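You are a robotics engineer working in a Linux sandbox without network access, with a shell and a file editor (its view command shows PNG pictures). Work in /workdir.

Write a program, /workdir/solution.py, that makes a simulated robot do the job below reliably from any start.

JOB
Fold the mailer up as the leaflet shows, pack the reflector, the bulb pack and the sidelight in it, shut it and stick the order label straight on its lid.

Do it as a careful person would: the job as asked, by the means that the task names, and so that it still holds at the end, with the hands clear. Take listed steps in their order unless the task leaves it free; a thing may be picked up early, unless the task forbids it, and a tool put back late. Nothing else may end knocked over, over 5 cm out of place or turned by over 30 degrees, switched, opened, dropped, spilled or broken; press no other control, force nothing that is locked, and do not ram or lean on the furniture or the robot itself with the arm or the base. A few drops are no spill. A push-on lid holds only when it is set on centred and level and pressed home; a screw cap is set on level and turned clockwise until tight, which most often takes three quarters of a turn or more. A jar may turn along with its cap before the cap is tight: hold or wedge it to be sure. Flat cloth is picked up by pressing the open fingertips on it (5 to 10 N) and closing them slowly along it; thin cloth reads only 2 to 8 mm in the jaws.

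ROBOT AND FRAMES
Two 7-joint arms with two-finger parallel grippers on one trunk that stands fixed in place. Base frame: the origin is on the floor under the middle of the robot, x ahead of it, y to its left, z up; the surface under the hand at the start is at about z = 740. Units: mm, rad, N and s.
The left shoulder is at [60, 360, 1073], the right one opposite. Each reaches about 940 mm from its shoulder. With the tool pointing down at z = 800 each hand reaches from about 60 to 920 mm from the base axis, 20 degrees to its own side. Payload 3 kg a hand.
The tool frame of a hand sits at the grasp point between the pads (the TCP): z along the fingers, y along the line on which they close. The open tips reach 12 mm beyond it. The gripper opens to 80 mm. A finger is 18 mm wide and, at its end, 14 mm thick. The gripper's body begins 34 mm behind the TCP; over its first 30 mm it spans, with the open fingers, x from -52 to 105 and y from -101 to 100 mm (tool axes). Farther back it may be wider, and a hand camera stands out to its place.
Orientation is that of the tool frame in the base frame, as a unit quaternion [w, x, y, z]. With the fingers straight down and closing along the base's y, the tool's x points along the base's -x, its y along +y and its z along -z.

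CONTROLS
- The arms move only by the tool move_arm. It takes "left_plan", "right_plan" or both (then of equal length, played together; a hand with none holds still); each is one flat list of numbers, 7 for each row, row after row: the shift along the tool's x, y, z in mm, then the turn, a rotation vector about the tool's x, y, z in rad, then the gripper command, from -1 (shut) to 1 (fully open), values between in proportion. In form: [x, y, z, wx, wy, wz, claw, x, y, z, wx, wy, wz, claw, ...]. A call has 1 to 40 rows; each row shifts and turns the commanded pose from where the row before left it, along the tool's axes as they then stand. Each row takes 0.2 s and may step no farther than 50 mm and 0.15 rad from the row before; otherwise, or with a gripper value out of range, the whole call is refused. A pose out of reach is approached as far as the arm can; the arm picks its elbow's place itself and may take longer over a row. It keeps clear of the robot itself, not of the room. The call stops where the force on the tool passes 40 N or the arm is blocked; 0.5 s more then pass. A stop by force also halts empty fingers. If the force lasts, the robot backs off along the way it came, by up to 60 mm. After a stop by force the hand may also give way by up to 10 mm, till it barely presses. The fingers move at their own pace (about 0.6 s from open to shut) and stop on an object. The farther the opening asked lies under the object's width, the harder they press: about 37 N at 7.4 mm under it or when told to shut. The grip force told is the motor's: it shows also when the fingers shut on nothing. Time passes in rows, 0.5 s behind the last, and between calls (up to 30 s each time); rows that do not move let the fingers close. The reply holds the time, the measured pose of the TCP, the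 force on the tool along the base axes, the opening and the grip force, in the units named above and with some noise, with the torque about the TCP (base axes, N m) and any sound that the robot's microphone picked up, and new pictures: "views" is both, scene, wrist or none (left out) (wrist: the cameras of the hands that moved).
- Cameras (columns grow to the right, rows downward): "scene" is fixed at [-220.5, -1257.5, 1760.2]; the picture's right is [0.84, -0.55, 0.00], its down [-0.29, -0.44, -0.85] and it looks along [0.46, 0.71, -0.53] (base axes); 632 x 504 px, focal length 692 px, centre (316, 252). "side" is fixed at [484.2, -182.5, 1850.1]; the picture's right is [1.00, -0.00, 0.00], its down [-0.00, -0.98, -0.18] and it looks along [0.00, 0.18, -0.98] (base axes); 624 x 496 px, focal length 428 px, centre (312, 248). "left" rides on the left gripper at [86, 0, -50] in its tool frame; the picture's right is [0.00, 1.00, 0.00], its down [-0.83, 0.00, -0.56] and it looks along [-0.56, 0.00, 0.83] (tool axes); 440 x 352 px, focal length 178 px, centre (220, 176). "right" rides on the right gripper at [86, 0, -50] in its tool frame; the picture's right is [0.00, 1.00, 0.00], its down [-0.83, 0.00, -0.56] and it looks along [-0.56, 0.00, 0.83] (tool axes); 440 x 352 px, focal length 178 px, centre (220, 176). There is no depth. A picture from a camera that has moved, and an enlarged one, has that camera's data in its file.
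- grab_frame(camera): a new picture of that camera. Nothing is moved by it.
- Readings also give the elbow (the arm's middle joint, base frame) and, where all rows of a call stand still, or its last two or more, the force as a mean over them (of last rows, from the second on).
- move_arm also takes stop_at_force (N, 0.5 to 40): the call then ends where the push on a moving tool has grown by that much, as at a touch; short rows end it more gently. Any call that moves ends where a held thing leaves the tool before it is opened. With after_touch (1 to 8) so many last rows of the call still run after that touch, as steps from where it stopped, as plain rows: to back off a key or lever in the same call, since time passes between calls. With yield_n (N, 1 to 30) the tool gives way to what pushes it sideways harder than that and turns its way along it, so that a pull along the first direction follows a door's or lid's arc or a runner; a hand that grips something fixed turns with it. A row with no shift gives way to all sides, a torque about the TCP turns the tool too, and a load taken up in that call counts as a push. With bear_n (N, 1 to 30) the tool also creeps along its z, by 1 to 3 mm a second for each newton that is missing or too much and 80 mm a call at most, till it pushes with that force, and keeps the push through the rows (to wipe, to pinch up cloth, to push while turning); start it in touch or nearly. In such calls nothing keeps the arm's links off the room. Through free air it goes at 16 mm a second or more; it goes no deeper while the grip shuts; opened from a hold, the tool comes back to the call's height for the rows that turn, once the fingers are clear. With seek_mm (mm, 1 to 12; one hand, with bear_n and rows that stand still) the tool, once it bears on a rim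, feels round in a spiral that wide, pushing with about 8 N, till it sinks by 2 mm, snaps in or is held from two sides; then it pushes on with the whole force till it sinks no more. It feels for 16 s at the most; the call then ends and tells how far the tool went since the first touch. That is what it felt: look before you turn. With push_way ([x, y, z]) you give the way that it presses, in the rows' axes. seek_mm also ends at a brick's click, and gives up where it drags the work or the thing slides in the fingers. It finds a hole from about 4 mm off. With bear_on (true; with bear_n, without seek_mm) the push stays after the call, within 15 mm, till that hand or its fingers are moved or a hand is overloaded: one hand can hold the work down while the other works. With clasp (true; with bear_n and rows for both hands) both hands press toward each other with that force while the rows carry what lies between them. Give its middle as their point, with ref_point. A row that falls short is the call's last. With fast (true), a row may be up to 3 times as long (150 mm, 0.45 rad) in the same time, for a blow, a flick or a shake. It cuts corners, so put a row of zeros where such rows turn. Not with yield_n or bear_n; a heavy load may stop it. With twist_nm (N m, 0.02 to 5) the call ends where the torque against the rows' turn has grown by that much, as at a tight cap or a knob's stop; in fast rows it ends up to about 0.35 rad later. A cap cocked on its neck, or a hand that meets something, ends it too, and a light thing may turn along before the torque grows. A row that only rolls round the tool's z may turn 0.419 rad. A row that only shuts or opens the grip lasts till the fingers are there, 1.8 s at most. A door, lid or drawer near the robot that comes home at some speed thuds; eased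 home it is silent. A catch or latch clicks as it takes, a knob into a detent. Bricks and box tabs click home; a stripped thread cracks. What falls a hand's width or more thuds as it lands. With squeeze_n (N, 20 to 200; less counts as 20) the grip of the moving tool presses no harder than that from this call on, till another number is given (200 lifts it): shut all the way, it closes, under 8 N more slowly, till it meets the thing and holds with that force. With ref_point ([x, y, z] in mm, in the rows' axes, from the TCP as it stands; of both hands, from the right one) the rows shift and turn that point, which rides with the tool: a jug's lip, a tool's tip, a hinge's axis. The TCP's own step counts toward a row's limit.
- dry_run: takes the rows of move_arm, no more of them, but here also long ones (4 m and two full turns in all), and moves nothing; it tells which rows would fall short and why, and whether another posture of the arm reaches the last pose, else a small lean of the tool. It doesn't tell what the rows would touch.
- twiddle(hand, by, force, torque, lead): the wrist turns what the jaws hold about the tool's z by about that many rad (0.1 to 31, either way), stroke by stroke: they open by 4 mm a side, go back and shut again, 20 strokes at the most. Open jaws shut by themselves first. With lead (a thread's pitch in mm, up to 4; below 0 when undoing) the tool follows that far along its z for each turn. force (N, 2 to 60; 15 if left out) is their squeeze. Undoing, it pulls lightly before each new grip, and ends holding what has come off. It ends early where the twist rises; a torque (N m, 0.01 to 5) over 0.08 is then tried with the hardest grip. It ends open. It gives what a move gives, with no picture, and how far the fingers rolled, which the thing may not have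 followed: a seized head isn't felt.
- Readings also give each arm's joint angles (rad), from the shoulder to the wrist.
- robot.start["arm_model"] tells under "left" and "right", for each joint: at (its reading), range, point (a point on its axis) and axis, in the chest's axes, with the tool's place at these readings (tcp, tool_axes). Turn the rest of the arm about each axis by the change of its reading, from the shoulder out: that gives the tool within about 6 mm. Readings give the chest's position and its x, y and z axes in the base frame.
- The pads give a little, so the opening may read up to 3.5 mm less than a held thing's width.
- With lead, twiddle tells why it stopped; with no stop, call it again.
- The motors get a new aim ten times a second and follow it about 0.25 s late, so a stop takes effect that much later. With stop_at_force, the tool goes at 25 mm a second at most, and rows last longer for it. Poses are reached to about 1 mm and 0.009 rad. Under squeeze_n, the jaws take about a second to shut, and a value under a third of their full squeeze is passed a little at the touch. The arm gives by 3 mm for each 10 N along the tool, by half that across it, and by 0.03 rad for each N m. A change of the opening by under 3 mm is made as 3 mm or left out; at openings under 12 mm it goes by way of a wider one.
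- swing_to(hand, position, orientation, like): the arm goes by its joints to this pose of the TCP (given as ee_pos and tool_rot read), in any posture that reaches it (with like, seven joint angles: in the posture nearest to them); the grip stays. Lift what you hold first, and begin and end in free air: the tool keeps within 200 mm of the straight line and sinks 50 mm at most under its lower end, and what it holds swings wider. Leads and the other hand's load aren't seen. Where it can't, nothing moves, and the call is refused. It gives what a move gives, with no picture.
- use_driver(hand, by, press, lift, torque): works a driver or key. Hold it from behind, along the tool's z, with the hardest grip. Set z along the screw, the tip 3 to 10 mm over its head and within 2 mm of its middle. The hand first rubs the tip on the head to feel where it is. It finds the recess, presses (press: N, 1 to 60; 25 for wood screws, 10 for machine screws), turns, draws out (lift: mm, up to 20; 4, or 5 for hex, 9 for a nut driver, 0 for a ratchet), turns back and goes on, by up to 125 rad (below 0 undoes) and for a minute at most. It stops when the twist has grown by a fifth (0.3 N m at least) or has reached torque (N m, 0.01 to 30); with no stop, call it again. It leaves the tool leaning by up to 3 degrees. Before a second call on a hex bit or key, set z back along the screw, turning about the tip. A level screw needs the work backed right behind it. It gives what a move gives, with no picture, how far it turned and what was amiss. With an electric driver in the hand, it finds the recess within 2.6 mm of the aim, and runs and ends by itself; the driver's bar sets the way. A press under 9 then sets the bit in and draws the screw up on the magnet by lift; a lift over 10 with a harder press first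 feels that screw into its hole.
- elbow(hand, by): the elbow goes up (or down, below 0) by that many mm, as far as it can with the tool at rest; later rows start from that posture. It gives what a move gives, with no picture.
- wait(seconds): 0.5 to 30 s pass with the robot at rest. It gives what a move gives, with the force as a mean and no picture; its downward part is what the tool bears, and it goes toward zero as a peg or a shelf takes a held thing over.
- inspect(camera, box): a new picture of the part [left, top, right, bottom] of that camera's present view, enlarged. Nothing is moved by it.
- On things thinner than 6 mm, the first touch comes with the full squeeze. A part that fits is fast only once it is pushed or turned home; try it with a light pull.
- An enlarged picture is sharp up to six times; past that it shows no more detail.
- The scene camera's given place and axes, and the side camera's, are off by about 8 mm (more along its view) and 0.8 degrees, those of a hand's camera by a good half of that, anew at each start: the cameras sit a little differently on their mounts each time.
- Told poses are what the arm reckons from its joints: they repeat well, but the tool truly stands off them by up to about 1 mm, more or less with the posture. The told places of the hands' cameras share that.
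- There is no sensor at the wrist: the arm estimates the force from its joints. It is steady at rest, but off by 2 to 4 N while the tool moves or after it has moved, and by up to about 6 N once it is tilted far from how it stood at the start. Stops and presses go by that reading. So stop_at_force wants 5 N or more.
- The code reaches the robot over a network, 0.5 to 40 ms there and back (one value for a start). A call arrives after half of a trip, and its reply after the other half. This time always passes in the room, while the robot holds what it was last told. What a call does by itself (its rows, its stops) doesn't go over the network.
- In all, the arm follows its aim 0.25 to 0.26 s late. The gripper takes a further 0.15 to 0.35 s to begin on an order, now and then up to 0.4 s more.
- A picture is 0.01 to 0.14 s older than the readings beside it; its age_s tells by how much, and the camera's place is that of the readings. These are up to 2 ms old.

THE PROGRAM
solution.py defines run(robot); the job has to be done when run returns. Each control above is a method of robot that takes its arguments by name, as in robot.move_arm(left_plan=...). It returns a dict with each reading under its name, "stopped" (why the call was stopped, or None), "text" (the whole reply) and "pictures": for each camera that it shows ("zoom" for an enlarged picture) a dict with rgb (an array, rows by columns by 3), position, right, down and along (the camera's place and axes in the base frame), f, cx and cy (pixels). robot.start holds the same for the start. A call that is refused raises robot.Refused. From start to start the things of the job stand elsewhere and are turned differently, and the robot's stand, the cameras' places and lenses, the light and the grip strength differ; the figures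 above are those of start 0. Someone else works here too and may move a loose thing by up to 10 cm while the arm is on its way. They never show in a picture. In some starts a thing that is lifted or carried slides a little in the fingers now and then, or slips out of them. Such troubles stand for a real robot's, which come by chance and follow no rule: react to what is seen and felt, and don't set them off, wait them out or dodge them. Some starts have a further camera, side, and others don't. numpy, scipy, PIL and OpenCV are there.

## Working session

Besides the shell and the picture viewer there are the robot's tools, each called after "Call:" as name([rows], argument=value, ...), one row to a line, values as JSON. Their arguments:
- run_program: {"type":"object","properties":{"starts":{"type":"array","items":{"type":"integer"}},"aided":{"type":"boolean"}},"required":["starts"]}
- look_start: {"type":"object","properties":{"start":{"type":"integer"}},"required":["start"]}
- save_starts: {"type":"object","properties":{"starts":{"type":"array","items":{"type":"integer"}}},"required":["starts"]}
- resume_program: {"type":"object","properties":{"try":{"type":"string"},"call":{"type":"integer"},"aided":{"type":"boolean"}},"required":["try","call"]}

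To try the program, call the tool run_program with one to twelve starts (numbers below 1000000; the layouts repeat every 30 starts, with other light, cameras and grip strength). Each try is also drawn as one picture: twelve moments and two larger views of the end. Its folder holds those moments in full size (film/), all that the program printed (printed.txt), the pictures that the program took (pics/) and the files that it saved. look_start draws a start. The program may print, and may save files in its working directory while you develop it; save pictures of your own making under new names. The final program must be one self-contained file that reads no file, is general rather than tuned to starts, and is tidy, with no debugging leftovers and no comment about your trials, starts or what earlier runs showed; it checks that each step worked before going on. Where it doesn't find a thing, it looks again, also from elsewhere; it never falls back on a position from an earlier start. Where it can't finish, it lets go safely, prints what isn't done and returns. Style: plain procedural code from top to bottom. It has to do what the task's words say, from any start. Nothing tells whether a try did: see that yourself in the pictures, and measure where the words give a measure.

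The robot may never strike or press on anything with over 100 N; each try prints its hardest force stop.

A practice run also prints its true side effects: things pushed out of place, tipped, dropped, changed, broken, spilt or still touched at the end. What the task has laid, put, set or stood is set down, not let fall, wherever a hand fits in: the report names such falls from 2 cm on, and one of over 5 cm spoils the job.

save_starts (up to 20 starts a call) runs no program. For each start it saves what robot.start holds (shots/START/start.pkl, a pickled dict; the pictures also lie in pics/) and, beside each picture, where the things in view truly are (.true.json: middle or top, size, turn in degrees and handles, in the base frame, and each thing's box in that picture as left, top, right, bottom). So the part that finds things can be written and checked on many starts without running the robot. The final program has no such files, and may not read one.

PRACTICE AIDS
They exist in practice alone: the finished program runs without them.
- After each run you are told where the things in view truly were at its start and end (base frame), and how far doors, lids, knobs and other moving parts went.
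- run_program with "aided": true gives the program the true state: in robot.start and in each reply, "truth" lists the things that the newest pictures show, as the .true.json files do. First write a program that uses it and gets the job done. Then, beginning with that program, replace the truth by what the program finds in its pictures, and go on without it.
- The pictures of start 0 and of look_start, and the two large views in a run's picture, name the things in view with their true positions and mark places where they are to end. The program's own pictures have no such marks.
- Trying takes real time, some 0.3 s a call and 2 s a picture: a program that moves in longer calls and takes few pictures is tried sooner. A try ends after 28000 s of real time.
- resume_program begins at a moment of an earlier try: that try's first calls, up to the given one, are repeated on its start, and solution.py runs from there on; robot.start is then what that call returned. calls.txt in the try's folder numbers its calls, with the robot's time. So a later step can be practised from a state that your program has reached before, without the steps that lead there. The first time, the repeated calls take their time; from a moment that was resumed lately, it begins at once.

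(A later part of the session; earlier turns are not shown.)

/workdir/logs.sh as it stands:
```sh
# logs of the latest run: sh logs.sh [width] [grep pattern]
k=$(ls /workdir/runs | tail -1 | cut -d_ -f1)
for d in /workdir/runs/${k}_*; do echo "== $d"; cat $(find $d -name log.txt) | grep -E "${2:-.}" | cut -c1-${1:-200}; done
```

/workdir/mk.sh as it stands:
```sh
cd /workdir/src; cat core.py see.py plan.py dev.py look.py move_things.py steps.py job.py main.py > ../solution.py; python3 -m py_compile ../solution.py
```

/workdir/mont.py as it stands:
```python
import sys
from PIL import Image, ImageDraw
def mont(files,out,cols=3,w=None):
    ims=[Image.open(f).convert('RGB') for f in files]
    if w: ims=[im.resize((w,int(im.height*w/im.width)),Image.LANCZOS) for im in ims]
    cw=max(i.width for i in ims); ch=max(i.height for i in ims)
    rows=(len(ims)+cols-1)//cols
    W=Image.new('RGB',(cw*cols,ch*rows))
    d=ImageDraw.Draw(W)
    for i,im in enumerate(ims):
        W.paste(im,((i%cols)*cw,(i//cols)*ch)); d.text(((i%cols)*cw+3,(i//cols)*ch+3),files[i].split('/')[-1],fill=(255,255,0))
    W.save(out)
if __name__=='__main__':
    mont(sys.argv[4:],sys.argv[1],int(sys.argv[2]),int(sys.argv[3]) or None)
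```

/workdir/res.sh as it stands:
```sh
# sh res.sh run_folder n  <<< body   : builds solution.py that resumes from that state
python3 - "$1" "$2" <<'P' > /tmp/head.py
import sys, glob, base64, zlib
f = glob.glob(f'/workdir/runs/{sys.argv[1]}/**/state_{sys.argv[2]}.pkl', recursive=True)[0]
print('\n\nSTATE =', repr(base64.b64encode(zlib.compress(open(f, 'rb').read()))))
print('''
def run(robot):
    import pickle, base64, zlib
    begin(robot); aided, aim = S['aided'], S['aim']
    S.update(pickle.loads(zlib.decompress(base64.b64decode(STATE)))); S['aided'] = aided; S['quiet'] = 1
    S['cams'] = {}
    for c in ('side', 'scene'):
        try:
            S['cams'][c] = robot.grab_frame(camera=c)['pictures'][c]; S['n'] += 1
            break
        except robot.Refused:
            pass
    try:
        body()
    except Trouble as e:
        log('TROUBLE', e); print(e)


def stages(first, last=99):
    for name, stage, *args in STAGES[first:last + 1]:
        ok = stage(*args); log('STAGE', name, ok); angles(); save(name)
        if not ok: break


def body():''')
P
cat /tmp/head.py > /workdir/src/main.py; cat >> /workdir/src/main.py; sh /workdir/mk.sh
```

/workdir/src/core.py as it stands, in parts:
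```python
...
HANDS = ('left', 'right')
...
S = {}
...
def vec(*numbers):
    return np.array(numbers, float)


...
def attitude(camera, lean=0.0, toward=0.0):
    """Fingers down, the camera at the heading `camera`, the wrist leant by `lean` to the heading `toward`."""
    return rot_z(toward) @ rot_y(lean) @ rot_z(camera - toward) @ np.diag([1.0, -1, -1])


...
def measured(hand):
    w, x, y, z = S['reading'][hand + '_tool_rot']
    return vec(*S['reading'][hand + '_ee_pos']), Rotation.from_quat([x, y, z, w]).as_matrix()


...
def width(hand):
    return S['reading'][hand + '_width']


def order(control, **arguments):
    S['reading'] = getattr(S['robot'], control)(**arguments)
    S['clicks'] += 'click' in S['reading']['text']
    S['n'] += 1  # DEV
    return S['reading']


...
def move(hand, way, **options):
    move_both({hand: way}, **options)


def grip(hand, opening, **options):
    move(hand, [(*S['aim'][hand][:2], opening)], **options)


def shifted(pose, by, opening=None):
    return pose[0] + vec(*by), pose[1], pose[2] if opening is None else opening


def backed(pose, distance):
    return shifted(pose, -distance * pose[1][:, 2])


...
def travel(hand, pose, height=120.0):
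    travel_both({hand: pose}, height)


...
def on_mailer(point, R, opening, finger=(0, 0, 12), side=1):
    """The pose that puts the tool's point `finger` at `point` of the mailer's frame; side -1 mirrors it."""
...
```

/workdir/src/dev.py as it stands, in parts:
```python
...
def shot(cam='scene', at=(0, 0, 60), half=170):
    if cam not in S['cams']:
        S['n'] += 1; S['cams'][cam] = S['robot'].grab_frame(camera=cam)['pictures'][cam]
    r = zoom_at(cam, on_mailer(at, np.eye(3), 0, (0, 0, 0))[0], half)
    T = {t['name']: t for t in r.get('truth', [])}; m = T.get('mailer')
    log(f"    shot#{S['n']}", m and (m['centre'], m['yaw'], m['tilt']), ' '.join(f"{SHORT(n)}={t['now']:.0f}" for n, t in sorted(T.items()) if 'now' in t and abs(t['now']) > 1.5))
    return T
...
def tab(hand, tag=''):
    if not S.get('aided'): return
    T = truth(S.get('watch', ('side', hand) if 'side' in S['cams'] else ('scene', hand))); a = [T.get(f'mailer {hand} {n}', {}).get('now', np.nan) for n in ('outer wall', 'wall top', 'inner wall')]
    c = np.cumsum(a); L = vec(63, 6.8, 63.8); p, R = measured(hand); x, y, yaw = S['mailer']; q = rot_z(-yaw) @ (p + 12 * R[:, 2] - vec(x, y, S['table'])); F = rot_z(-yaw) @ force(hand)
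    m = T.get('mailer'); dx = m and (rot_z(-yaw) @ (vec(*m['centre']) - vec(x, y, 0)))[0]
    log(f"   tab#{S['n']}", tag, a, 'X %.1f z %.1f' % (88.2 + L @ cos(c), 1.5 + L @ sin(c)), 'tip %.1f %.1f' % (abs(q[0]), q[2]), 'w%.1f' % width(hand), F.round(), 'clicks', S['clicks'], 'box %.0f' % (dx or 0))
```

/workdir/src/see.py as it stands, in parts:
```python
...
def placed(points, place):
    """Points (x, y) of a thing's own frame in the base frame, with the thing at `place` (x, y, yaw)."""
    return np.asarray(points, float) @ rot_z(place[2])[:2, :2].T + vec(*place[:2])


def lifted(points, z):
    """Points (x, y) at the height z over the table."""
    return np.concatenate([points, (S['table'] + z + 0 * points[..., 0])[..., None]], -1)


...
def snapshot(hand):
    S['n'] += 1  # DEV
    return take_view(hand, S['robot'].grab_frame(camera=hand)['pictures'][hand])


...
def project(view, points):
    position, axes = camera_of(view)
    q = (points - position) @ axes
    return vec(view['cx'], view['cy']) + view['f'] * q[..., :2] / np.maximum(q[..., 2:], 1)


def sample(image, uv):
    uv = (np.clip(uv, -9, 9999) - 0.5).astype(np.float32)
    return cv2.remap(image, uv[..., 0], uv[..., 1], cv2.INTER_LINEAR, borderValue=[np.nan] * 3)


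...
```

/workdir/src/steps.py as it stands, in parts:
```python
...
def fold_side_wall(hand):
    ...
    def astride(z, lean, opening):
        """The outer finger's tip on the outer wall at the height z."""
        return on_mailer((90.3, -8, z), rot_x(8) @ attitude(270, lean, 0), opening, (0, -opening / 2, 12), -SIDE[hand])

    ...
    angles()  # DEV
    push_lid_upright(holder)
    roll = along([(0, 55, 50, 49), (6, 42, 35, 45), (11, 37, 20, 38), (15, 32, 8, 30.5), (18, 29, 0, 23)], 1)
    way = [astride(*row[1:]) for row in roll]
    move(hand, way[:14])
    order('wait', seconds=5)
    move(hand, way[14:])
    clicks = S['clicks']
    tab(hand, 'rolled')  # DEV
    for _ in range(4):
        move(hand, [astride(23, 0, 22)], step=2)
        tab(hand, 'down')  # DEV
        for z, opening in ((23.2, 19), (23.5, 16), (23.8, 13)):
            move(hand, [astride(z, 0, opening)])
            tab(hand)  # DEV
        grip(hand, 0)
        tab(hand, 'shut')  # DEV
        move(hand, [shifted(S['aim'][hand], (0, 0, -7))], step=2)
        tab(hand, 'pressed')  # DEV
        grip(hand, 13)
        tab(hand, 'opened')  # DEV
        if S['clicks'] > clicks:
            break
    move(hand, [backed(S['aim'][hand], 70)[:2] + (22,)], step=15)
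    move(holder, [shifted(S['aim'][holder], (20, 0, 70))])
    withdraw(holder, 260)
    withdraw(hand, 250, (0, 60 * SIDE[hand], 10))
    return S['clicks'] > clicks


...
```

Call:
resume_program(try="062_start5", call=187, aided=true)

```text
start 5: the program ran to its end; ended at 545 s after 125 calls; force stops 0; side effects: none; picture: runs/065_start5/film.png
truly, at the start (base frame, mm): mailer middle [736.0, -32.0, 741.0], turned 77.0 degrees; reflector middle [559.0, 216.0, 748.0], turned -66.0 degrees; mailer inside top [732.0, -31.0, 743.0], turned 77.0 degrees; bulb pack middle [654.0, 229.0, 748.0], turned -29.0 degrees; sidelight middle [648.0, 339.0, 748.0], turned -18.0 degrees; order label middle [519.0, -300.0, 816.0], turned -99.0 degrees; label feeder middle [573.0, -308.0, 777.0], turned -99.0 degrees; mailer left back ear middle [632.0, -119.0, 741.0], turned to 0.0 degrees (shut 90.0, open 0.0); mailer left lid wing middle [553.0, -93.0, 741.0], turned to 0.0 degrees (shut 90.0, open 0.0); mailer left inner wall middle [694.0, -216.0, 741.0], turned to -0.0 degrees (shut 90.0, open 0.0); mailer left wall top middle [701.0, -183.0, 741.0], turned to -0.0 degrees (shut 90.0, open 0.0); mailer left outer wall middle [709.0, -149.0, 741.0], turned to -0.0 degrees (shut 90.0, open 0.0); mailer lid middle [576.0, 5.0, 741.0], turned to -0.0 degrees (shut 90.0, open 0.0); mailer back wall middle [655.0, -13.0, 741.0], turned to -0.0 degrees (shut 90.0, open 0.0); mailer left front ear middle [791.0, -155.0, 741.0], turned to -0.0 degrees (shut 90.0, open 0.0); mailer tuck flap middle [500.0, 22.0, 741.0], turned to -0.0 degrees (shut 90.0, open 0.0)
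truly, at the end (base frame, mm): mailer middle [558.0, 146.0, 741.0], turned -91.0 degrees; reflector middle [613.0, 540.0, 748.0], turned 0.0 degrees; mailer inside top [562.0, 146.0, 743.0], turned -91.0 degrees; bulb pack middle [748.0, 510.0, 748.0], turned 0.0 degrees; sidelight middle [778.0, 405.0, 748.0], turned -1.0 degrees; order label middle [519.0, -300.0, 816.0], turned -99.0 degrees; label feeder middle [573.0, -308.0, 777.0], turned -99.0 degrees; mailer right lid wing middle [607.0, 46.0, 854.0], turned to -0.3 degrees (shut 90.0, open 0.0); mailer left lid wing middle [608.0, 246.0, 854.0], turned to 0.1 degrees (shut 90.0, open 0.0); mailer right wall top middle [558.0, 61.0, 805.0], turned to 81.2 degrees (shut 90.0, open 0.0); mailer left wall top middle [559.0, 231.0, 805.0], turned to 90.4 degrees (shut 90.0, open 0.0); mailer right outer wall middle [558.0, 58.0, 773.0], turned to 89.6 degrees (shut 90.0, open 0.0); mailer left outer wall middle [559.0, 235.0, 773.0], turned to 89.6 degrees (shut 90.0, open 0.0); mailer tuck flap middle [592.0, 146.0, 929.0], turned to 24.5 degrees (shut 90.0, open 0.0); mailer right inner wall middle [558.0, 65.0, 775.0], turned to 98.1 degrees (shut 90.0, open 0.0); mailer left inner wall middle [559.0, 228.0, 774.0], turned to 88.9 degrees (shut 90.0, open 0.0)
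truly, parts that move: mailer left back ear turns from 90 (shut) to 0 (open) degrees: 0 at the start, -4.5 to 138 on the way, 89.5 at the end; mailer left lid wing turns from 90 (shut) to 0 (open) degrees: 0 at the start, 0 to 0.1 on the way, 0.1 at the end; mailer left inner wall turns from 90 (shut) to 0 (open) degrees: -0 at the start, -0 to 98.8 on the way, 88.9 at the end; mailer left wall top turns from 90 (shut) to 0 (open) degrees: -0 at the start, -0.3 to 97.8 on the way, 90.4 at the end; mailer left outer wall turns from 90 (shut) to 0 (open) degrees: -0 at the start, -0.3 to 90.5 on the way, 89.6 at the end; mailer lid turns from 90 (shut) to 0 (open) degrees: -0 at the start, -0 to 11.2 on the way, 2.6 at the end; mailer back wall turns from 90 (shut) to 0 (open) degrees: -0 at the start, -0 to 137.8 on the way, 90.1 at the end; mailer left front ear turns from 90 (shut) to 0 (open) degrees: -0 at the start, -20 to 154.1 on the way, 89.4 at the end
```

```bash
cd /workdir && sh logs.sh 130 "tab#|STAGE|TROUBLE|stopped"
```

```text
== /workdir/runs/065_start5
   tab#208 rolled [89.1, 97.8, 63.3] X 60.8 z 3.6 tip 79.7 30.0 w21.7 [-3. -2.  4.] clicks 0 box 0
   tab#211 down [89.1, 97.8, 63.3] X 60.8 z 3.6 tip 79.0 26.0 w22.8 [-1. -2. 10.] clicks 0 box 0
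   tab#214  [89.1, 94.5, 67.8] X 62.1 z 3.6 tip 79.7 25.9 w22.0 [ 0. -2. 10.] clicks 0 box 0
   tab#217  [89.0, 88.7, 75.9] X 64.5 z 3.6 tip 81.2 26.2 w20.1 [ 0. -2. 10.] clicks 0 box -1
   tab#220  [89.0, 83.0, 84.3] X 67.5 z 3.5 tip 82.4 26.1 w18.2 [ 2. -1.  9.] clicks 0 box -1
   tab#223 shut [89.0, 82.5, 84.9] X 67.6 z 3.5 tip 82.4 26.1 w17.9 [ 1. -1.  9.] clicks 0 box -1
   tab#226 pressed [89.1, 81.8, 86.0] X 68.0 z 3.4 tip 82.6 26.1 w17.9 [-0. -7. 24.] clicks 0 box -1
#227 t451 l p -82 -7 26 e -1.3 -1.5 -8.9 F -0 -1 2 w11 stopped in row 1 (left hand): the held thing left the tool; the commanded p
#227 t451 r p 15 43 189 e -0.0 0.6 -0.7 F -2 1 -2 w0 stopped in row 1 (left hand): the held thing left the tool; the commanded p h
   tab#230 opened [89.6, 90.5, 88.9] X 80.7 z 0.7 tip 83.1 22.0 w12.9 [-0. -1. 15.] clicks 1 box 2
STAGE the left side wall True
   tab#259 rolled [89.1, 98.3, 62.4] X 60.4 z 3.7 tip 79.4 30.3 w22.0 [ 0. -2.  1.] clicks 1 box -1
   tab#262 down [89.1, 98.2, 62.7] X 60.6 z 3.7 tip 79.1 26.5 w22.8 [-1. -1.  5.] clicks 1 box -1
   tab#265  [89.1, 96.8, 64.7] X 61.2 z 3.6 tip 79.5 26.1 w22.0 [-3. -2.  4.] clicks 1 box -0
   tab#268  [89.1, 91.5, 71.9] X 63.2 z 3.6 tip 80.5 26.2 w20.5 [-4. -1.  4.] clicks 1 box -0
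   tab#271  [89.5, 85.6, 79.7] X 65.2 z 3.5 tip 82.7 26.6 w19.4 [-2. -2.  4.] clicks 1 box 2
   tab#274 shut [89.5, 85.0, 80.6] X 65.6 z 3.5 tip 82.7 26.6 w19.0 [-2. -2.  4.] clicks 1 box 2
   tab#277 pressed [90.1, 82.6, 83.3] X 65.9 z 3.5 tip 82.5 26.6 w18.6 [ 0. -5. 17.] clicks 1 box 2
   tab#280 opened [89.2, 76.4, 94.2] X 71.2 z 3.4 tip 82.6 27.5 w15.6 [-1. -1. -2.] clicks 1 box -0
   tab#283 down [88.9, 85.3, 79.1] X 64.3 z 4.1 tip 80.2 23.0 w22.0 [-0. -1. -2.] clicks 1 box -0
#284 t523 l p -15 44 189 e 0.0 -0.3 -0.7 F -1 -2 1 w0 stopped in row 1 (right hand): the held thing left the tool; the commanded 
#284 t523 r p 82 -7 24 e -0.9 -0.6 -0.6 F 0 -0 -2 w14 stopped in row 1 (right hand): the held thing left the tool; the commanded 
   tab#287  [89.0, 79.8, 88.3] X 68.4 z 3.6 tip 80.6 23.5 w19.0 [-2. -1. -3.] clicks 1 box -1
   tab#290  [89.3, 75.8, 94.9] X 71.3 z 3.4 tip 82.0 23.5 w16.3 [-1. -2. -3.] clicks 1 box -0
#291 t526 l p -15 44 187 e 0.0 -0.4 0.6 F -1 -2 1 w0 stopped in row 1 (right hand): the held thing left the tool; the commanded  h
#291 t526 r p 83 -8 24 e 0.5 0.0 -0.1 F -3 -1 -2 w13 stopped in row 1 (right hand): the held thing left the tool; the commanded  h
   tab#294  [89.6, 80.3, 98.9] X 80.6 z 1.9 tip 83.2 24.0 w13.3 [-3. -1. -2.] clicks 2 box -2
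   tab#297 shut [89.9, 81.0, 99.4] X 81.9 z 1.8 tip 83.4 24.2 w9.1 [-2. -1. -2.] clicks 2 box -2
   tab#300 pressed [90.1, 81.0, 99.4] X 81.9 z 1.8 tip 83.2 24.1 w9.1 [ 1. -5. 13.] clicks 2 box -2
   tab#303 opened [89.6, 81.2, 98.1] X 80.7 z 1.8 tip 83.1 24.1 w13.3 [-2. -1. -2.] clicks 2 box -2
STAGE the right side wall True
```

```bash
cd /workdir && grep -A3 "tab#277" runs/065_start5/log.txt | cut -c1-330; python3 - <<'E'
s=open('/workdir/src/steps.py').read()
i=s.index("    tab(hand, 'rolled')"); j=s.index("    move(hand, [backed(S['aim'][hand], 70)")
s=s[:i]+'''    tab(hand, 'rolled')  # DEV
    for play in (0.5, 0.9, 0.2, 0.6):
        move(hand, [astride(z, 0, opening) for z, opening in ((30, 20), (30.7, 17), (31.3, 14), (31.7, 0), (32, 0))])
        grip(hand, 0)
        tab(hand, 'shut')  # DEV
        opening = width(hand) + play
        grip(hand, 14)
        tab(hand, 'open')  # DEV
        grip(hand, opening)
        tab(hand, 'play')  # DEV
        move(hand, [astride(26, 0, opening)], step=2)
        tab(hand, 'down')  # DEV
        move(hand, [astride(19, 0, opening)], step=2)
        tab(hand, 'pressed')  # DEV
        if S['clicks'] > clicks:
            break
        grip(hand, 20)
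'''+s[j:]
open('/workdir/src/steps.py','w').write(s)
E
sh mk.sh
```

```text
   tab#277 pressed [90.1, 82.6, 83.3] X 65.9 z 3.5 tip 82.5 26.6 w18.6 [ 0. -5. 17.] clicks 1 box 2
   tab#280 opened [89.2, 76.4, 94.2] X 71.2 z 3.4 tip 82.6 27.5 w15.6 [-1. -1. -2.] clicks 1 box -0
   tab#283 down [88.9, 85.3, 79.1] X 64.3 z 4.1 tip 80.2 23.0 w22.0 [-0. -1. -2.] clicks 1 box -0
#284 t523 l p -15 44 189 e 0.0 -0.3 -0.7 F -1 -2 1 w0 stopped in row 1 (right hand): the held thing left the tool; the commanded 
```

Call:
resume_program(try="062_start5", call=187, aided=true)

```text
start 5: the program ran to its end; ended at 496 s after 100 calls; force stops 0; side effects: none; picture: runs/066_start5/film.png
truly, at the start (base frame, mm): mailer middle [736.0, -32.0, 741.0], turned 77.0 degrees; reflector middle [559.0, 216.0, 748.0], turned -66.0 degrees; mailer inside top [732.0, -31.0, 743.0], turned 77.0 degrees; bulb pack middle [654.0, 229.0, 748.0], turned -29.0 degrees; sidelight middle [648.0, 339.0, 748.0], turned -18.0 degrees; order label middle [519.0, -300.0, 816.0], turned -99.0 degrees; label feeder middle [573.0, -308.0, 777.0], turned -99.0 degrees; mailer left back ear middle [632.0, -119.0, 741.0], turned to 0.0 degrees (shut 90.0, open 0.0); mailer left lid wing middle [553.0, -93.0, 741.0], turned to 0.0 degrees (shut 90.0, open 0.0); mailer left inner wall middle [694.0, -216.0, 741.0], turned to -0.0 degrees (shut 90.0, open 0.0); mailer left wall top middle [701.0, -183.0, 741.0], turned to -0.0 degrees (shut 90.0, open 0.0); mailer left outer wall middle [709.0, -149.0, 741.0], turned to -0.0 degrees (shut 90.0, open 0.0); mailer lid middle [576.0, 5.0, 741.0], turned to -0.0 degrees (shut 90.0, open 0.0); mailer back wall middle [655.0,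 -13.0, 741.0], turned to -0.0 degrees (shut 90.0, open 0.0); mailer left front ear middle [791.0, -155.0, 741.0], turned to -0.0 degrees (shut 90.0, open 0.0); mailer tuck flap middle [500.0, 22.0, 741.0], turned to -0.0 degrees (shut 90.0, open 0.0)
truly, at the end (base frame, mm): mailer middle [566.0, 147.0, 741.0], turned -91.0 degrees; reflector middle [613.0, 540.0, 748.0], turned 0.0 degrees; mailer inside top [570.0, 147.0, 743.0], turned -91.0 degrees; bulb pack middle [748.0, 510.0, 748.0], turned 0.0 degrees; sidelight middle [778.0, 405.0, 748.0], turned -1.0 degrees; order label middle [519.0, -300.0, 816.0], turned -99.0 degrees; label feeder middle [573.0, -308.0, 777.0], turned -99.0 degrees; mailer right lid wing middle [612.0, 46.0, 854.0], turned to 0.0 degrees (shut 90.0, open 0.0); mailer left lid wing middle [614.0, 246.0, 854.0], turned to -0.2 degrees (shut 90.0, open 0.0); mailer right inner wall middle [564.0, -42.0, 742.0], turned to 0.2 degrees (shut 90.0, open 0.0); mailer left wall top middle [567.0, 232.0, 806.0], turned to 69.6 degrees (shut 90.0, open 0.0); mailer right wall top middle [565.0, -8.0, 742.0], turned to 0.3 degrees (shut 90.0, open 0.0); mailer right front ear middle [534.0, 63.0, 773.0], turned to 91.7 degrees (shut 90.0, open 0.0); mailer left outer wall middle [567.0, 235.0, 773.0], turned to 89.8 degrees (shut 90.0, open 0.0); mailer tuck flap middle [596.0, 146.0, 929.0], turned to 24.7 degrees (shut 90.0, open 0.0); mailer right outer wall middle [565.0, 27.0, 742.0], turned to 0.1 degrees (shut 90.0, open 0.0)
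truly, parts that move: mailer left back ear turns from 90 (shut) to 0 (open) degrees: 0 at the start, 0 to 90.2 on the way, 89.5 at the end; mailer left lid wing turns from 90 (shut) to 0 (open) degrees: 0 at the start, -0.2 to 0.1 on the way, -0.2 at the end; mailer left inner wall turns from 90 (shut) to 0 (open) degrees: -0 at the start, -0 to 110.9 on the way, 109.2 at the end; mailer left wall top turns from 90 (shut) to 0 (open) degrees: -0 at the start, -0.1 to 98 on the way, 69.6 at the end; mailer left outer wall turns from 90 (shut) to 0 (open) degrees: -0 at the start, -0 to 90.4 on the way, 89.8 at the end; mailer lid turns from 90 (shut) to 0 (open) degrees: -0 at the start, -0 to 4.8 on the way, 2.5 at the end; mailer back wall turns from 90 (shut) to 0 (open) degrees: -0 at the start, -0 to 91.3 on the way, 91.3 at the end; mailer left front ear turns from 90 (shut) to 0 (open) degrees: -0 at the start, -0 to 91.3 on the way, 89.5 at the end
```

```bash
cd /workdir && sh logs.sh 130 "tab#|STAGE|TROUBLE|stopped"
```

```text
== /workdir/runs/066_start5
   tab#208 rolled [89.5, 98.0, 62.5] X 60.2 z 3.7 tip 79.8 29.4 w22.4 [-2. -1.  4.] clicks 0 box 0
   tab#212 shut [89.5, 82.4, 84.4] X 66.9 z 3.5 tip 90.5 32.1 w17.5 [-2. -1.  3.] clicks 0 box -9
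   tab#215 open [89.8, 80.9, 86.1] X 67.1 z 3.5 tip 90.6 31.8 w17.5 [-2. -2.  3.] clicks 0 box -10
   tab#218 play [89.4, 84.5, 81.3] X 65.8 z 3.5 tip 90.8 32.2 w18.2 [-2. -1.  3.] clicks 0 box -9
#219 t449 l p -90 -8 33 e 1.7 -0.0 -1.5 F -1 -2 3 w21 stopped in row 1 (left hand): the held thing left the tool; the commanded p
#219 t449 r p 16 43 188 e -0.9 0.8 -0.4 F -2 1 -1 w0 stopped in row 1 (left hand): the held thing left the tool; the commanded p
   tab#222 down [89.5, 82.0, 84.9] X 67.0 z 3.5 tip 81.9 26.9 w19.0 [-3. -0.  5.] clicks 0 box -1
   tab#225 pressed [89.3, 82.3, 84.7] X 67.1 z 3.5 tip 81.2 22.7 w19.8 [-3. -3. 11.] clicks 0 box -1
   tab#230 shut [89.9, 69.5, 109.1] X 80.3 z 3.1 tip 90.6 31.0 w9.9 [-1. -2. -0.] clicks 0 box -7
   tab#233 open [89.8, 69.6, 109.1] X 80.4 z 3.1 tip 90.6 32.3 w14.1 [-1. -2.  1.] clicks 0 box -7
   tab#236 play [89.8, 69.6, 109.0] X 80.3 z 3.1 tip 90.8 32.3 w11.0 [-2. -2.  1.] clicks 0 box -6
   tab#239 down [89.9, 69.5, 109.0] X 80.2 z 3.1 tip 85.1 26.3 w11.0 [-1. -2.  2.] clicks 0 box 0
   tab#242 pressed [89.8, 69.9, 108.5] X 80.0 z 3.1 tip 84.9 23.9 w11.0 [-2. -5. 13.] clicks 0 box 0
   tab#247 shut [90.0, 69.1, 110.9] X 81.8 z 3.1 tip 90.7 31.8 w9.1 [-1. -1. -0.] clicks 0 box -6
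   tab#250 open [89.8, 70.2, 104.8] X 76.2 z 3.3 tip 90.4 31.9 w12.5 [-1. -0.  0.] clicks 0 box -7
   tab#253 play [90.0, 69.5, 110.5] X 81.8 z 3.1 tip 90.3 32.0 w9.1 [-1. -1.  0.] clicks 0 box -5
#254 t469 l p -90 -7 32 e 1.1 -0.5 -1.4 F -1 -0 0 w10 stopped in row 1 (left hand): the held thing left the tool; the commanded p
#254 t469 r p 15 44 188 e 0.1 -0.1 -0.1 F -1 -0 -2 w0 stopped in row 1 (left hand): the held thing left the tool; the commanded p
   tab#257 down [89.9, 69.3, 109.5] X 80.5 z 3.1 tip 86.1 26.9 w10.3 [-4. -1.  4.] clicks 0 box -1
   tab#260 pressed [89.9, 69.4, 109.4] X 80.5 z 3.1 tip 85.7 24.1 w10.3 [-3. -4. 13.] clicks 0 box -1
   tab#265 shut [90.0, 69.5, 110.6] X 81.9 z 3.1 tip 89.9 31.6 w9.1 [-0. -2. -0.] clicks 0 box -5
   tab#268 open [89.8, 69.6, 107.1] X 78.2 z 3.2 tip 90.2 32.2 w14.1 [-0. -2.  0.] clicks 0 box -5
   tab#271 play [89.9, 69.3, 109.4] X 80.4 z 3.1 tip 89.9 32.2 w9.9 [-1. -2.  0.] clicks 0 box -5
   tab#274 down [89.9, 69.3, 109.5] X 80.5 z 3.1 tip 86.9 29.4 w9.9 [-6. -3.  9.] clicks 0 box -2
   tab#277 pressed [89.9, 69.4, 109.5] X 80.6 z 3.1 tip 85.8 24.1 w9.9 [-4. -4. 13.] clicks 0 box -1
STAGE the left side wall False
```

```bash
cd /workdir && sh res.sh 062_start5 187 <<'E'
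    S['aim'] = {h: (*measured(h), 0) for h in HANDS}; S['n'] = 266; hand = 'left'; S['quiet'] = 0
    tab(hand)
    p = S['aim'][hand]
    move(hand, [shifted(p, (0, 0, -8))], step=2)
    tab(hand, 'preload')
    move(hand, [shifted(p, (0, 0, -8 - 0.5 * k), 14) for k in range(1, 6)])
    tab(hand, 'released')
    move(hand, [shifted(p, (0, 0, -14), 14)], step=2)
    tab(hand, 'palm')
E
```

```text
(no output)
```

Call:
resume_program(try="066_start5", call=265, aided=true)

```text
start 5: the program ran to its end; ended at 481 s after 12 calls; force stops 0; side effects: sp mailer flap is still touched; sp mailer left inner is still touched; sp mailer left roll is still touched; picture: runs/067_start5/film.png
truly, at the start (base frame, mm): mailer middle [736.0, -32.0, 741.0], turned 77.0 degrees; reflector middle [559.0, 216.0, 748.0], turned -66.0 degrees; mailer inside top [732.0, -31.0, 743.0], turned 77.0 degrees; bulb pack middle [654.0, 229.0, 748.0], turned -29.0 degrees; sidelight middle [648.0, 339.0, 748.0], turned -18.0 degrees; order label middle [519.0, -300.0, 816.0], turned -99.0 degrees; label feeder middle [573.0, -308.0, 777.0], turned -99.0 degrees; mailer left back ear middle [632.0, -119.0, 741.0], turned to 0.0 degrees (shut 90.0, open 0.0); mailer left lid wing middle [553.0, -93.0, 741.0], turned to 0.0 degrees (shut 90.0, open 0.0); mailer left inner wall middle [694.0, -216.0, 741.0], turned to -0.0 degrees (shut 90.0, open 0.0); mailer left wall top middle [701.0, -183.0, 741.0], turned to -0.0 degrees (shut 90.0, open 0.0); mailer left outer wall middle [709.0, -149.0, 741.0], turned to -0.0 degrees (shut 90.0, open 0.0); mailer lid middle [576.0, 5.0, 741.0], turned to -0.0 degrees (shut 90.0, open 0.0); mailer back wall middle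 [655.0, -13.0, 741.0], turned to -0.0 degrees (shut 90.0, open 0.0); mailer left front ear middle [791.0, -155.0, 741.0], turned to -0.0 degrees (shut 90.0, open 0.0); mailer tuck flap middle [500.0, 22.0, 741.0], turned to -0.0 degrees (shut 90.0, open 0.0)
truly, at the end (base frame, mm): mailer middle [565.0, 151.0, 741.0], turned -90.0 degrees; reflector middle [613.0, 540.0, 748.0], turned 0.0 degrees; mailer inside top [569.0, 151.0, 743.0], turned -90.0 degrees; bulb pack middle [748.0, 510.0, 748.0], turned 0.0 degrees; sidelight middle [778.0, 405.0, 748.0], turned -1.0 degrees; order label middle [519.0, -300.0, 816.0], turned -99.0 degrees; mailer left outer wall middle [566.0, 239.0, 773.0], turned to 89.7 degrees (shut 90.0, open 0.0); mailer left inner wall middle [566.0, 231.0, 776.0], turned to 106.4 degrees (shut 90.0, open 0.0); mailer left front ear middle [534.0, 236.0, 773.0], turned to 89.5 degrees (shut 90.0, open 0.0); mailer tuck flap middle [591.0, 151.0, 928.0], turned to 24.7 degrees (shut 90.0, open 0.0); mailer left wall top middle [566.0, 236.0, 806.0], turned to 70.4 degrees (shut 90.0, open 0.0); mailer lid middle [610.0, 150.0, 854.0], turned to 4.3 degrees (shut 90.0, open 0.0); mailer front wall middle [511.0, 151.0, 773.0], turned to 84.9 degrees (shut 90.0, open 0.0); mailer left lid wing middle [611.0, 250.0, 854.0], turned to -0.2 degrees (shut 90.0, open 0.0); mailer back wall middle [616.0, 150.0, 773.0], turned to 91.3 degrees (shut 90.0, open 0.0); mailer right lid wing middle [610.0, 50.0, 854.0], turned to 0.0 degrees (shut 90.0, open 0.0)
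truly, parts that move: mailer left back ear turns from 90 (shut) to 0 (open) degrees: 0 at the start, 0 to 90.2 on the way, 89.5 at the end; mailer left lid wing turns from 90 (shut) to 0 (open) degrees: 0 at the start, -0.2 to 0.1 on the way, -0.2 at the end; mailer left inner wall turns from 90 (shut) to 0 (open) degrees: -0 at the start, -0 to 110.9 on the way, 106.4 at the end; mailer left wall top turns from 90 (shut) to 0 (open) degrees: -0 at the start, -0.1 to 98 on the way, 70.4 at the end; mailer left outer wall turns from 90 (shut) to 0 (open) degrees: -0 at the start, -0 to 90.4 on the way, 89.7 at the end; mailer lid turns from 90 (shut) to 0 (open) degrees: -0 at the start, -0 to 4.8 on the way, 4.3 at the end; mailer back wall turns from 90 (shut) to 0 (open) degrees: -0 at the start, -0 to 91.3 on the way, 91.3 at the end; mailer left front ear turns from 90 (shut) to 0 (open) degrees: -0 at the start, -0 to 91.3 on the way, 89.5 at the end
```

```bash
cd /workdir && sh logs.sh 230
```

```text
== /workdir/runs/067_start5
   tab#268  [90.0, 69.5, 110.6] X 81.9 z 3.1 tip 90.0 31.8 w9.1 [-0. -2.  0.] clicks 0 box -5
#269 t478 l p -90 -8 31 e -0.1 -0.2 -7.6 F -2 -7 16 w9 
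   tab#271 preload [90.0, 69.6, 110.4] X 81.8 z 3.1 tip 89.9 31.4 w9.1 [-2. -7. 16.] clicks 0 box -5
#272 t480 l p -90 -8 24 e -0.1 -0.2 -2.6 F -0 -2 6 w14 
   tab#274 released [89.7, 69.8, 107.0] X 78.3 z 3.2 tip 89.9 23.9 w14.1 [-0. -2.  6.] clicks 0 box -5
#275 t481 l p -90 -8 24 e -0.2 -0.3 -5.9 F -1 -5 15 w14 
   tab#277 palm [89.7, 70.4, 106.4] X 78.2 z 3.1 tip 89.7 23.7 w14.1 [-1. -5. 15.] clicks 0 box -5
```

```bash
cd /workdir && sh res.sh 062_start5 187 <<'E'
    S['aim'] = {h: (*measured(h), 0) for h in HANDS}; S['n'] = 278; hand = 'left'; S['quiet'] = 1
    S['aim'][hand] = (*measured(hand), 9.3)
    tab(hand)
    shot('left', (-81, -25, 3), 30)
    for k in range(4):
        move(hand, [shifted(S['aim'][hand], (0, 0, -2))], step=2)
        tab(hand, 'press')
E
```

```text
(no output)
```

Call:
resume_program(try="066_start5", call=277, aided=true)

```text
start 5: the program ran to its end; ended at 485 s after 17 calls; force stops 0; side effects: sp mailer flap is still touched; sp mailer left side is still touched; sp mailer left inner is still touched; sp mailer left roll is still touched; picture: runs/068_start5/film.png
truly, at the start (base frame, mm): mailer middle [736.0, -32.0, 741.0], turned 77.0 degrees; reflector middle [559.0, 216.0, 748.0], turned -66.0 degrees; mailer inside top [732.0, -31.0, 743.0], turned 77.0 degrees; bulb pack middle [654.0, 229.0, 748.0], turned -29.0 degrees; sidelight middle [648.0, 339.0, 748.0], turned -18.0 degrees; order label middle [519.0, -300.0, 816.0], turned -99.0 degrees; label feeder middle [573.0, -308.0, 777.0], turned -99.0 degrees; mailer left back ear middle [632.0, -119.0, 741.0], turned to 0.0 degrees (shut 90.0, open 0.0); mailer left lid wing middle [553.0, -93.0, 741.0], turned to 0.0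 degrees (shut 90.0, open 0.0); mailer left inner wall middle [694.0, -216.0, 741.0], turned to -0.0 degrees (shut 90.0, open 0.0); mailer left wall top middle [701.0, -183.0, 741.0], turned to -0.0 degrees (shut 90.0, open 0.0); mailer left outer wall middle [709.0, -149.0, 741.0], turned to -0.0 degrees (shut 90.0, open 0.0); mailer lid middle [576.0, 5.0, 741.0], turned to -0.0 degrees (shut 90.0, open 0.0); mailer back wall middle [655.0, -13.0, 741.0], turned to -0.0 degrees (shut 90.0, open 0.0); mailer left front ear middle [791.0, -155.0, 741.0], turned to -0.0 degrees (shut 90.0, open 0.0); mailer tuck flap middle [500.0, 22.0, 741.0], turned to -0.0 degrees (shut 90.0, open 0.0)
truly, at the end (base frame, mm): mailer middle [566.0, 147.0, 741.0], turned -90.0 degrees; reflector middle [613.0, 540.0, 748.0], turned 0.0 degrees; mailer inside top [570.0, 147.0, 743.0], turned -90.0 degrees; bulb pack middle [748.0, 510.0, 748.0], turned 0.0 degrees; sidelight middle [778.0, 405.0, 748.0], turned -1.0 degrees; order label middle [519.0, -300.0, 816.0], turned -99.0 degrees; mailer left inner wall middle [567.0, 228.0, 776.0], turned to 109.4 degrees (shut 90.0, open 0.0); mailer left outer wall middle [567.0, 235.0, 773.0], turned to 89.9 degrees (shut 90.0, open 0.0); mailer left front ear middle [535.0, 232.0, 773.0], turned to 89.5 degrees (shut 90.0, open 0.0); mailer tuck flap middle [591.0, 147.0, 928.0], turned to 24.7 degrees (shut 90.0, open 0.0); mailer left wall top middle [567.0, 232.0, 806.0], turned to 69.5 degrees (shut 90.0, open 0.0); mailer lid middle [611.0, 147.0, 854.0], turned to 4.7 degrees (shut 90.0, open 0.0); mailer front wall middle [512.0, 147.0, 773.0], turned to 84.8 degrees (shut 90.0, open 0.0); mailer left lid wing middle [612.0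, 247.0, 854.0], turned to -0.2 degrees (shut 90.0, open 0.0); mailer back wall middle [617.0, 147.0, 773.0], turned to 91.3 degrees (shut 90.0, open 0.0); mailer right lid wing middle [610.0, 47.0, 854.0], turned to 0.0 degrees (shut 90.0, open 0.0)
truly, parts that move: mailer left back ear turns from 90 (shut) to 0 (open) degrees: 0 at the start, 0 to 0 on the way, 0 at the end; mailer left lid wing turns from 90 (shut) to 0 (open) degrees: 0 at the start, -0.2 to 0 on the way, -0.2 at the end; mailer left inner wall turns from 90 (shut) to 0 (open) degrees: -0 at the start, -0 to 110.6 on the way, 109.4 at the end; mailer left wall top turns from 90 (shut) to 0 (open) degrees: -0 at the start, -0 to 69.6 on the way, 69.5 at the end; mailer left outer wall turns from 90 (shut) to 0 (open) degrees: -0 at the start, -0 to 90 on the way, 89.9 at the end; mailer lid turns from 90 (shut) to 0 (open) degrees: -0 at the start, -0 to 4.7 on the way, 4.7 at the end; mailer back wall turns from 90 (shut) to 0 (open) degrees: -0 at the start, -0 to 91.3 on the way, 91.3 at the end; mailer left front ear turns from 90 (shut) to 0 (open) degrees: -0 at the start, -0 to 89.5 on the way, 89.5 at the end
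```

```bash
cd /workdir && sh logs.sh 130 "tab#|heard|stopp"; ls runs/068*/pics | tail -22 | tr '\n' ' '; ls runs/060_start5/pics/*zoom.png
```

```text
== /workdir/runs/068_start5
   tab#280  [89.9, 69.4, 109.5] X 80.6 z 3.1 tip 85.9 24.2 w9.9 [-4. -4. 13.] clicks 0 box -1
   tab#285 press [89.9, 69.4, 109.4] X 80.5 z 3.1 tip 85.9 24.2 w9.9 [-5. -6. 18.] clicks 0 box -1
   tab#288 press [89.9, 69.5, 109.4] X 80.6 z 3.1 tip 85.9 24.1 w9.9 [-5. -7. 22.] clicks 0 box -1
   tab#291 press [89.9, 69.5, 109.4] X 80.6 z 3.1 tip 85.9 24.1 w9.9 [-5. -5. 26.] clicks 0 box -1
   tab#294 press [89.9, 69.5, 109.4] X 80.6 z 3.1 tip 85.8 24.0 w9.9 [-6. -6. 30.] clicks 0 box -1
323_left.json 323_left.png 324_left.json 324_left.png 325_zoom.json 325_zoom.png 327_side.json 327_side.png 328_left.json 328_left.png 330_side.json 330_side.png 331_left.json 331_left.png 333_side.json 333_side.png 334_left.json 334_left.png 336_side.json 336_side.png 337_left.json 337_left.png runs/060_start5/pics/184_zoom.png
runs/060_start5/pics/186_zoom.png
```

```bash
cd /workdir && sh res.sh 062_start5 187 <<'E'
    for X, Y, tag in ((-81, 0, 'slots'), (-215, 0, 'tabs')):
        travel('left', on_mailer((X - 10, Y - 14, 45), attitude(180), 80, side=1), 250) if tag == 'tabs' else travel('left', on_mailer((X - 30, -10, 85), attitude(270), 80), 250)
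        order('wait', seconds=0.5)
        v = snapshot('left')
        grid = np.stack(np.meshgrid(np.arange(X - 20, X + 20, 0.1), np.arange(-55, 55, 0.1), indexing='ij'), -1)
        P = lifted(placed(grid.reshape(-1, 2), (562.6, 146.6, -90)).reshape(grid.shape), 3)
        uv = project(v, P); box = [float(uv[..., 0].min()), float(uv[..., 1].min()), float(uv[..., 0].max()), float(uv[..., 1].max())]
        z = S['robot'].inspect(camera='left', box=[max(box[0], 0), max(box[1], 0), min(box[2], 440), min(box[3], 352)])['pictures']['zoom']
        z = dict(z, hand='left', axes=np.array([z['right'], z['down'], z['along']]).T, position=vec(*z['position']))
        im = sample(z['rgb'].astype(np.float32), project(z, P))
        cv2.imwrite(f'my_{tag}.png', np.nan_to_num(im[..., ::-1] * 1.7).clip(0, 255).astype(np.uint8))
E
```

```text
(no output)
```

Call:
resume_program(try="062_start5", call=187)

```text
start 5: the program ran to its end; ended at 410 s after 9 calls; force stops 0; side effects: none; picture: runs/069_start5/film.png
truly, at the start (base frame, mm): mailer middle [736.0, -32.0, 741.0], turned 77.0 degrees; reflector middle [559.0, 216.0, 748.0], turned -66.0 degrees; mailer inside top [732.0, -31.0, 743.0], turned 77.0 degrees; bulb pack middle [654.0, 229.0, 748.0], turned -29.0 degrees; sidelight middle [648.0, 339.0, 748.0], turned -18.0 degrees; order label middle [519.0, -300.0, 816.0], turned -99.0 degrees; label feeder middle [573.0, -308.0, 777.0], turned -99.0 degrees; mailer left back ear middle [632.0, -119.0, 741.0], turned to 0.0 degrees (shut 90.0, open 0.0); mailer left lid wing middle [553.0, -93.0, 741.0], turned to 0.0 degrees (shut 90.0, open 0.0); mailer left inner wall middle [694.0, -216.0, 741.0], turned to -0.0 degrees (shut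 90.0, open 0.0); mailer left wall top middle [701.0, -183.0, 741.0], turned to -0.0 degrees (shut 90.0, open 0.0); mailer left outer wall middle [709.0, -149.0, 741.0], turned to -0.0 degrees (shut 90.0, open 0.0); mailer lid middle [576.0, 5.0, 741.0], turned to -0.0 degrees (shut 90.0, open 0.0); mailer back wall middle [655.0, -13.0, 741.0], turned to -0.0 degrees (shut 90.0, open 0.0); mailer left front ear middle [791.0, -155.0, 741.0], turned to -0.0 degrees (shut 90.0, open 0.0); mailer tuck flap middle [500.0, 22.0, 741.0], turned to -0.0 degrees (shut 90.0, open 0.0)
truly, at the end (base frame, mm): mailer middle [563.0, 147.0, 741.0], turned -90.0 degrees; reflector middle [613.0, 540.0, 748.0], turned 0.0 degrees; mailer inside top [567.0, 147.0, 743.0], turned -90.0 degrees; bulb pack middle [748.0, 510.0, 748.0], turned 0.0 degrees; sidelight middle [778.0, 405.0, 748.0], turned -1.0 degrees; order label middle [519.0, -300.0, 816.0], turned -99.0 degrees; mailer left inner wall middle [563.0, 335.0, 742.0], turned to 0.1 degrees (shut 90.0, open 0.0); mailer left wall top middle [563.0, 301.0, 742.0], turned to -0.1 degrees (shut 90.0, open 0.0); mailer left outer wall middle [563.0, 267.0, 742.0], turned to 0.2 degrees (shut 90.0, open 0.0); mailer left front ear middle [531.0, 231.0, 773.0], turned to 91.2 degrees (shut 90.0, open 0.0); mailer left back ear middle [606.0, 235.0, 778.0], turned to 81.4 degrees (shut 90.0, open 0.0); mailer left lid wing middle [660.0, 247.0, 845.0], turned to 0.1 degrees (shut 90.0, open 0.0); mailer front wall middle [509.0, 147.0, 773.0], turned to 85.2 degrees (shut 90.0, open 0.0); mailer back wall middle [628.0, 147.0, 770.0], turned to 65.6 degrees (shut 90.0, open 0.0); mailer lid middle [660.0, 147.0, 845.0], turned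 to 1.5 degrees (shut 90.0, open 0.0); mailer tuck flap middle [679.0, 147.0, 919.0], turned to 24.0 degrees (shut 90.0, open 0.0)
truly, parts that move: mailer left back ear turns from 90 (shut) to 0 (open) degrees: 0 at the start, 0 to 81.4 on the way, 81.4 at the end; mailer left lid wing turns from 90 (shut) to 0 (open) degrees: 0 at the start, 0 to 0.1 on the way, 0.1 at the end; mailer left inner wall turns from 90 (shut) to 0 (open) degrees: -0 at the start, -0 to 0.1 on the way, 0.1 at the end; mailer left wall top turns from 90 (shut) to 0 (open) degrees: -0 at the start, -0.1 to -0 on the way, -0.1 at the end; mailer left outer wall turns from 90 (shut) to 0 (open) degrees: -0 at the start, -0 to 0.2 on the way, 0.2 at the end; mailer lid turns from 90 (shut) to 0 (open) degrees: -0 at the start, -0 to 1.5 on the way, 1.5 at the end; mailer back wall turns from 90 (shut) to 0 (open) degrees: -0 at the start, -0 to 65.6 on the way, 65.6 at the end; mailer left front ear turns from 90 (shut) to 0 (open) degrees: -0 at the start, -0 to 91.2 on the way, 91.2 at the end
```

```bash
cd /workdir && python3 mont.py /tmp/m.png 1 1100 $(find runs/069* -name "my_*.png")
```

```text
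(no output)
```

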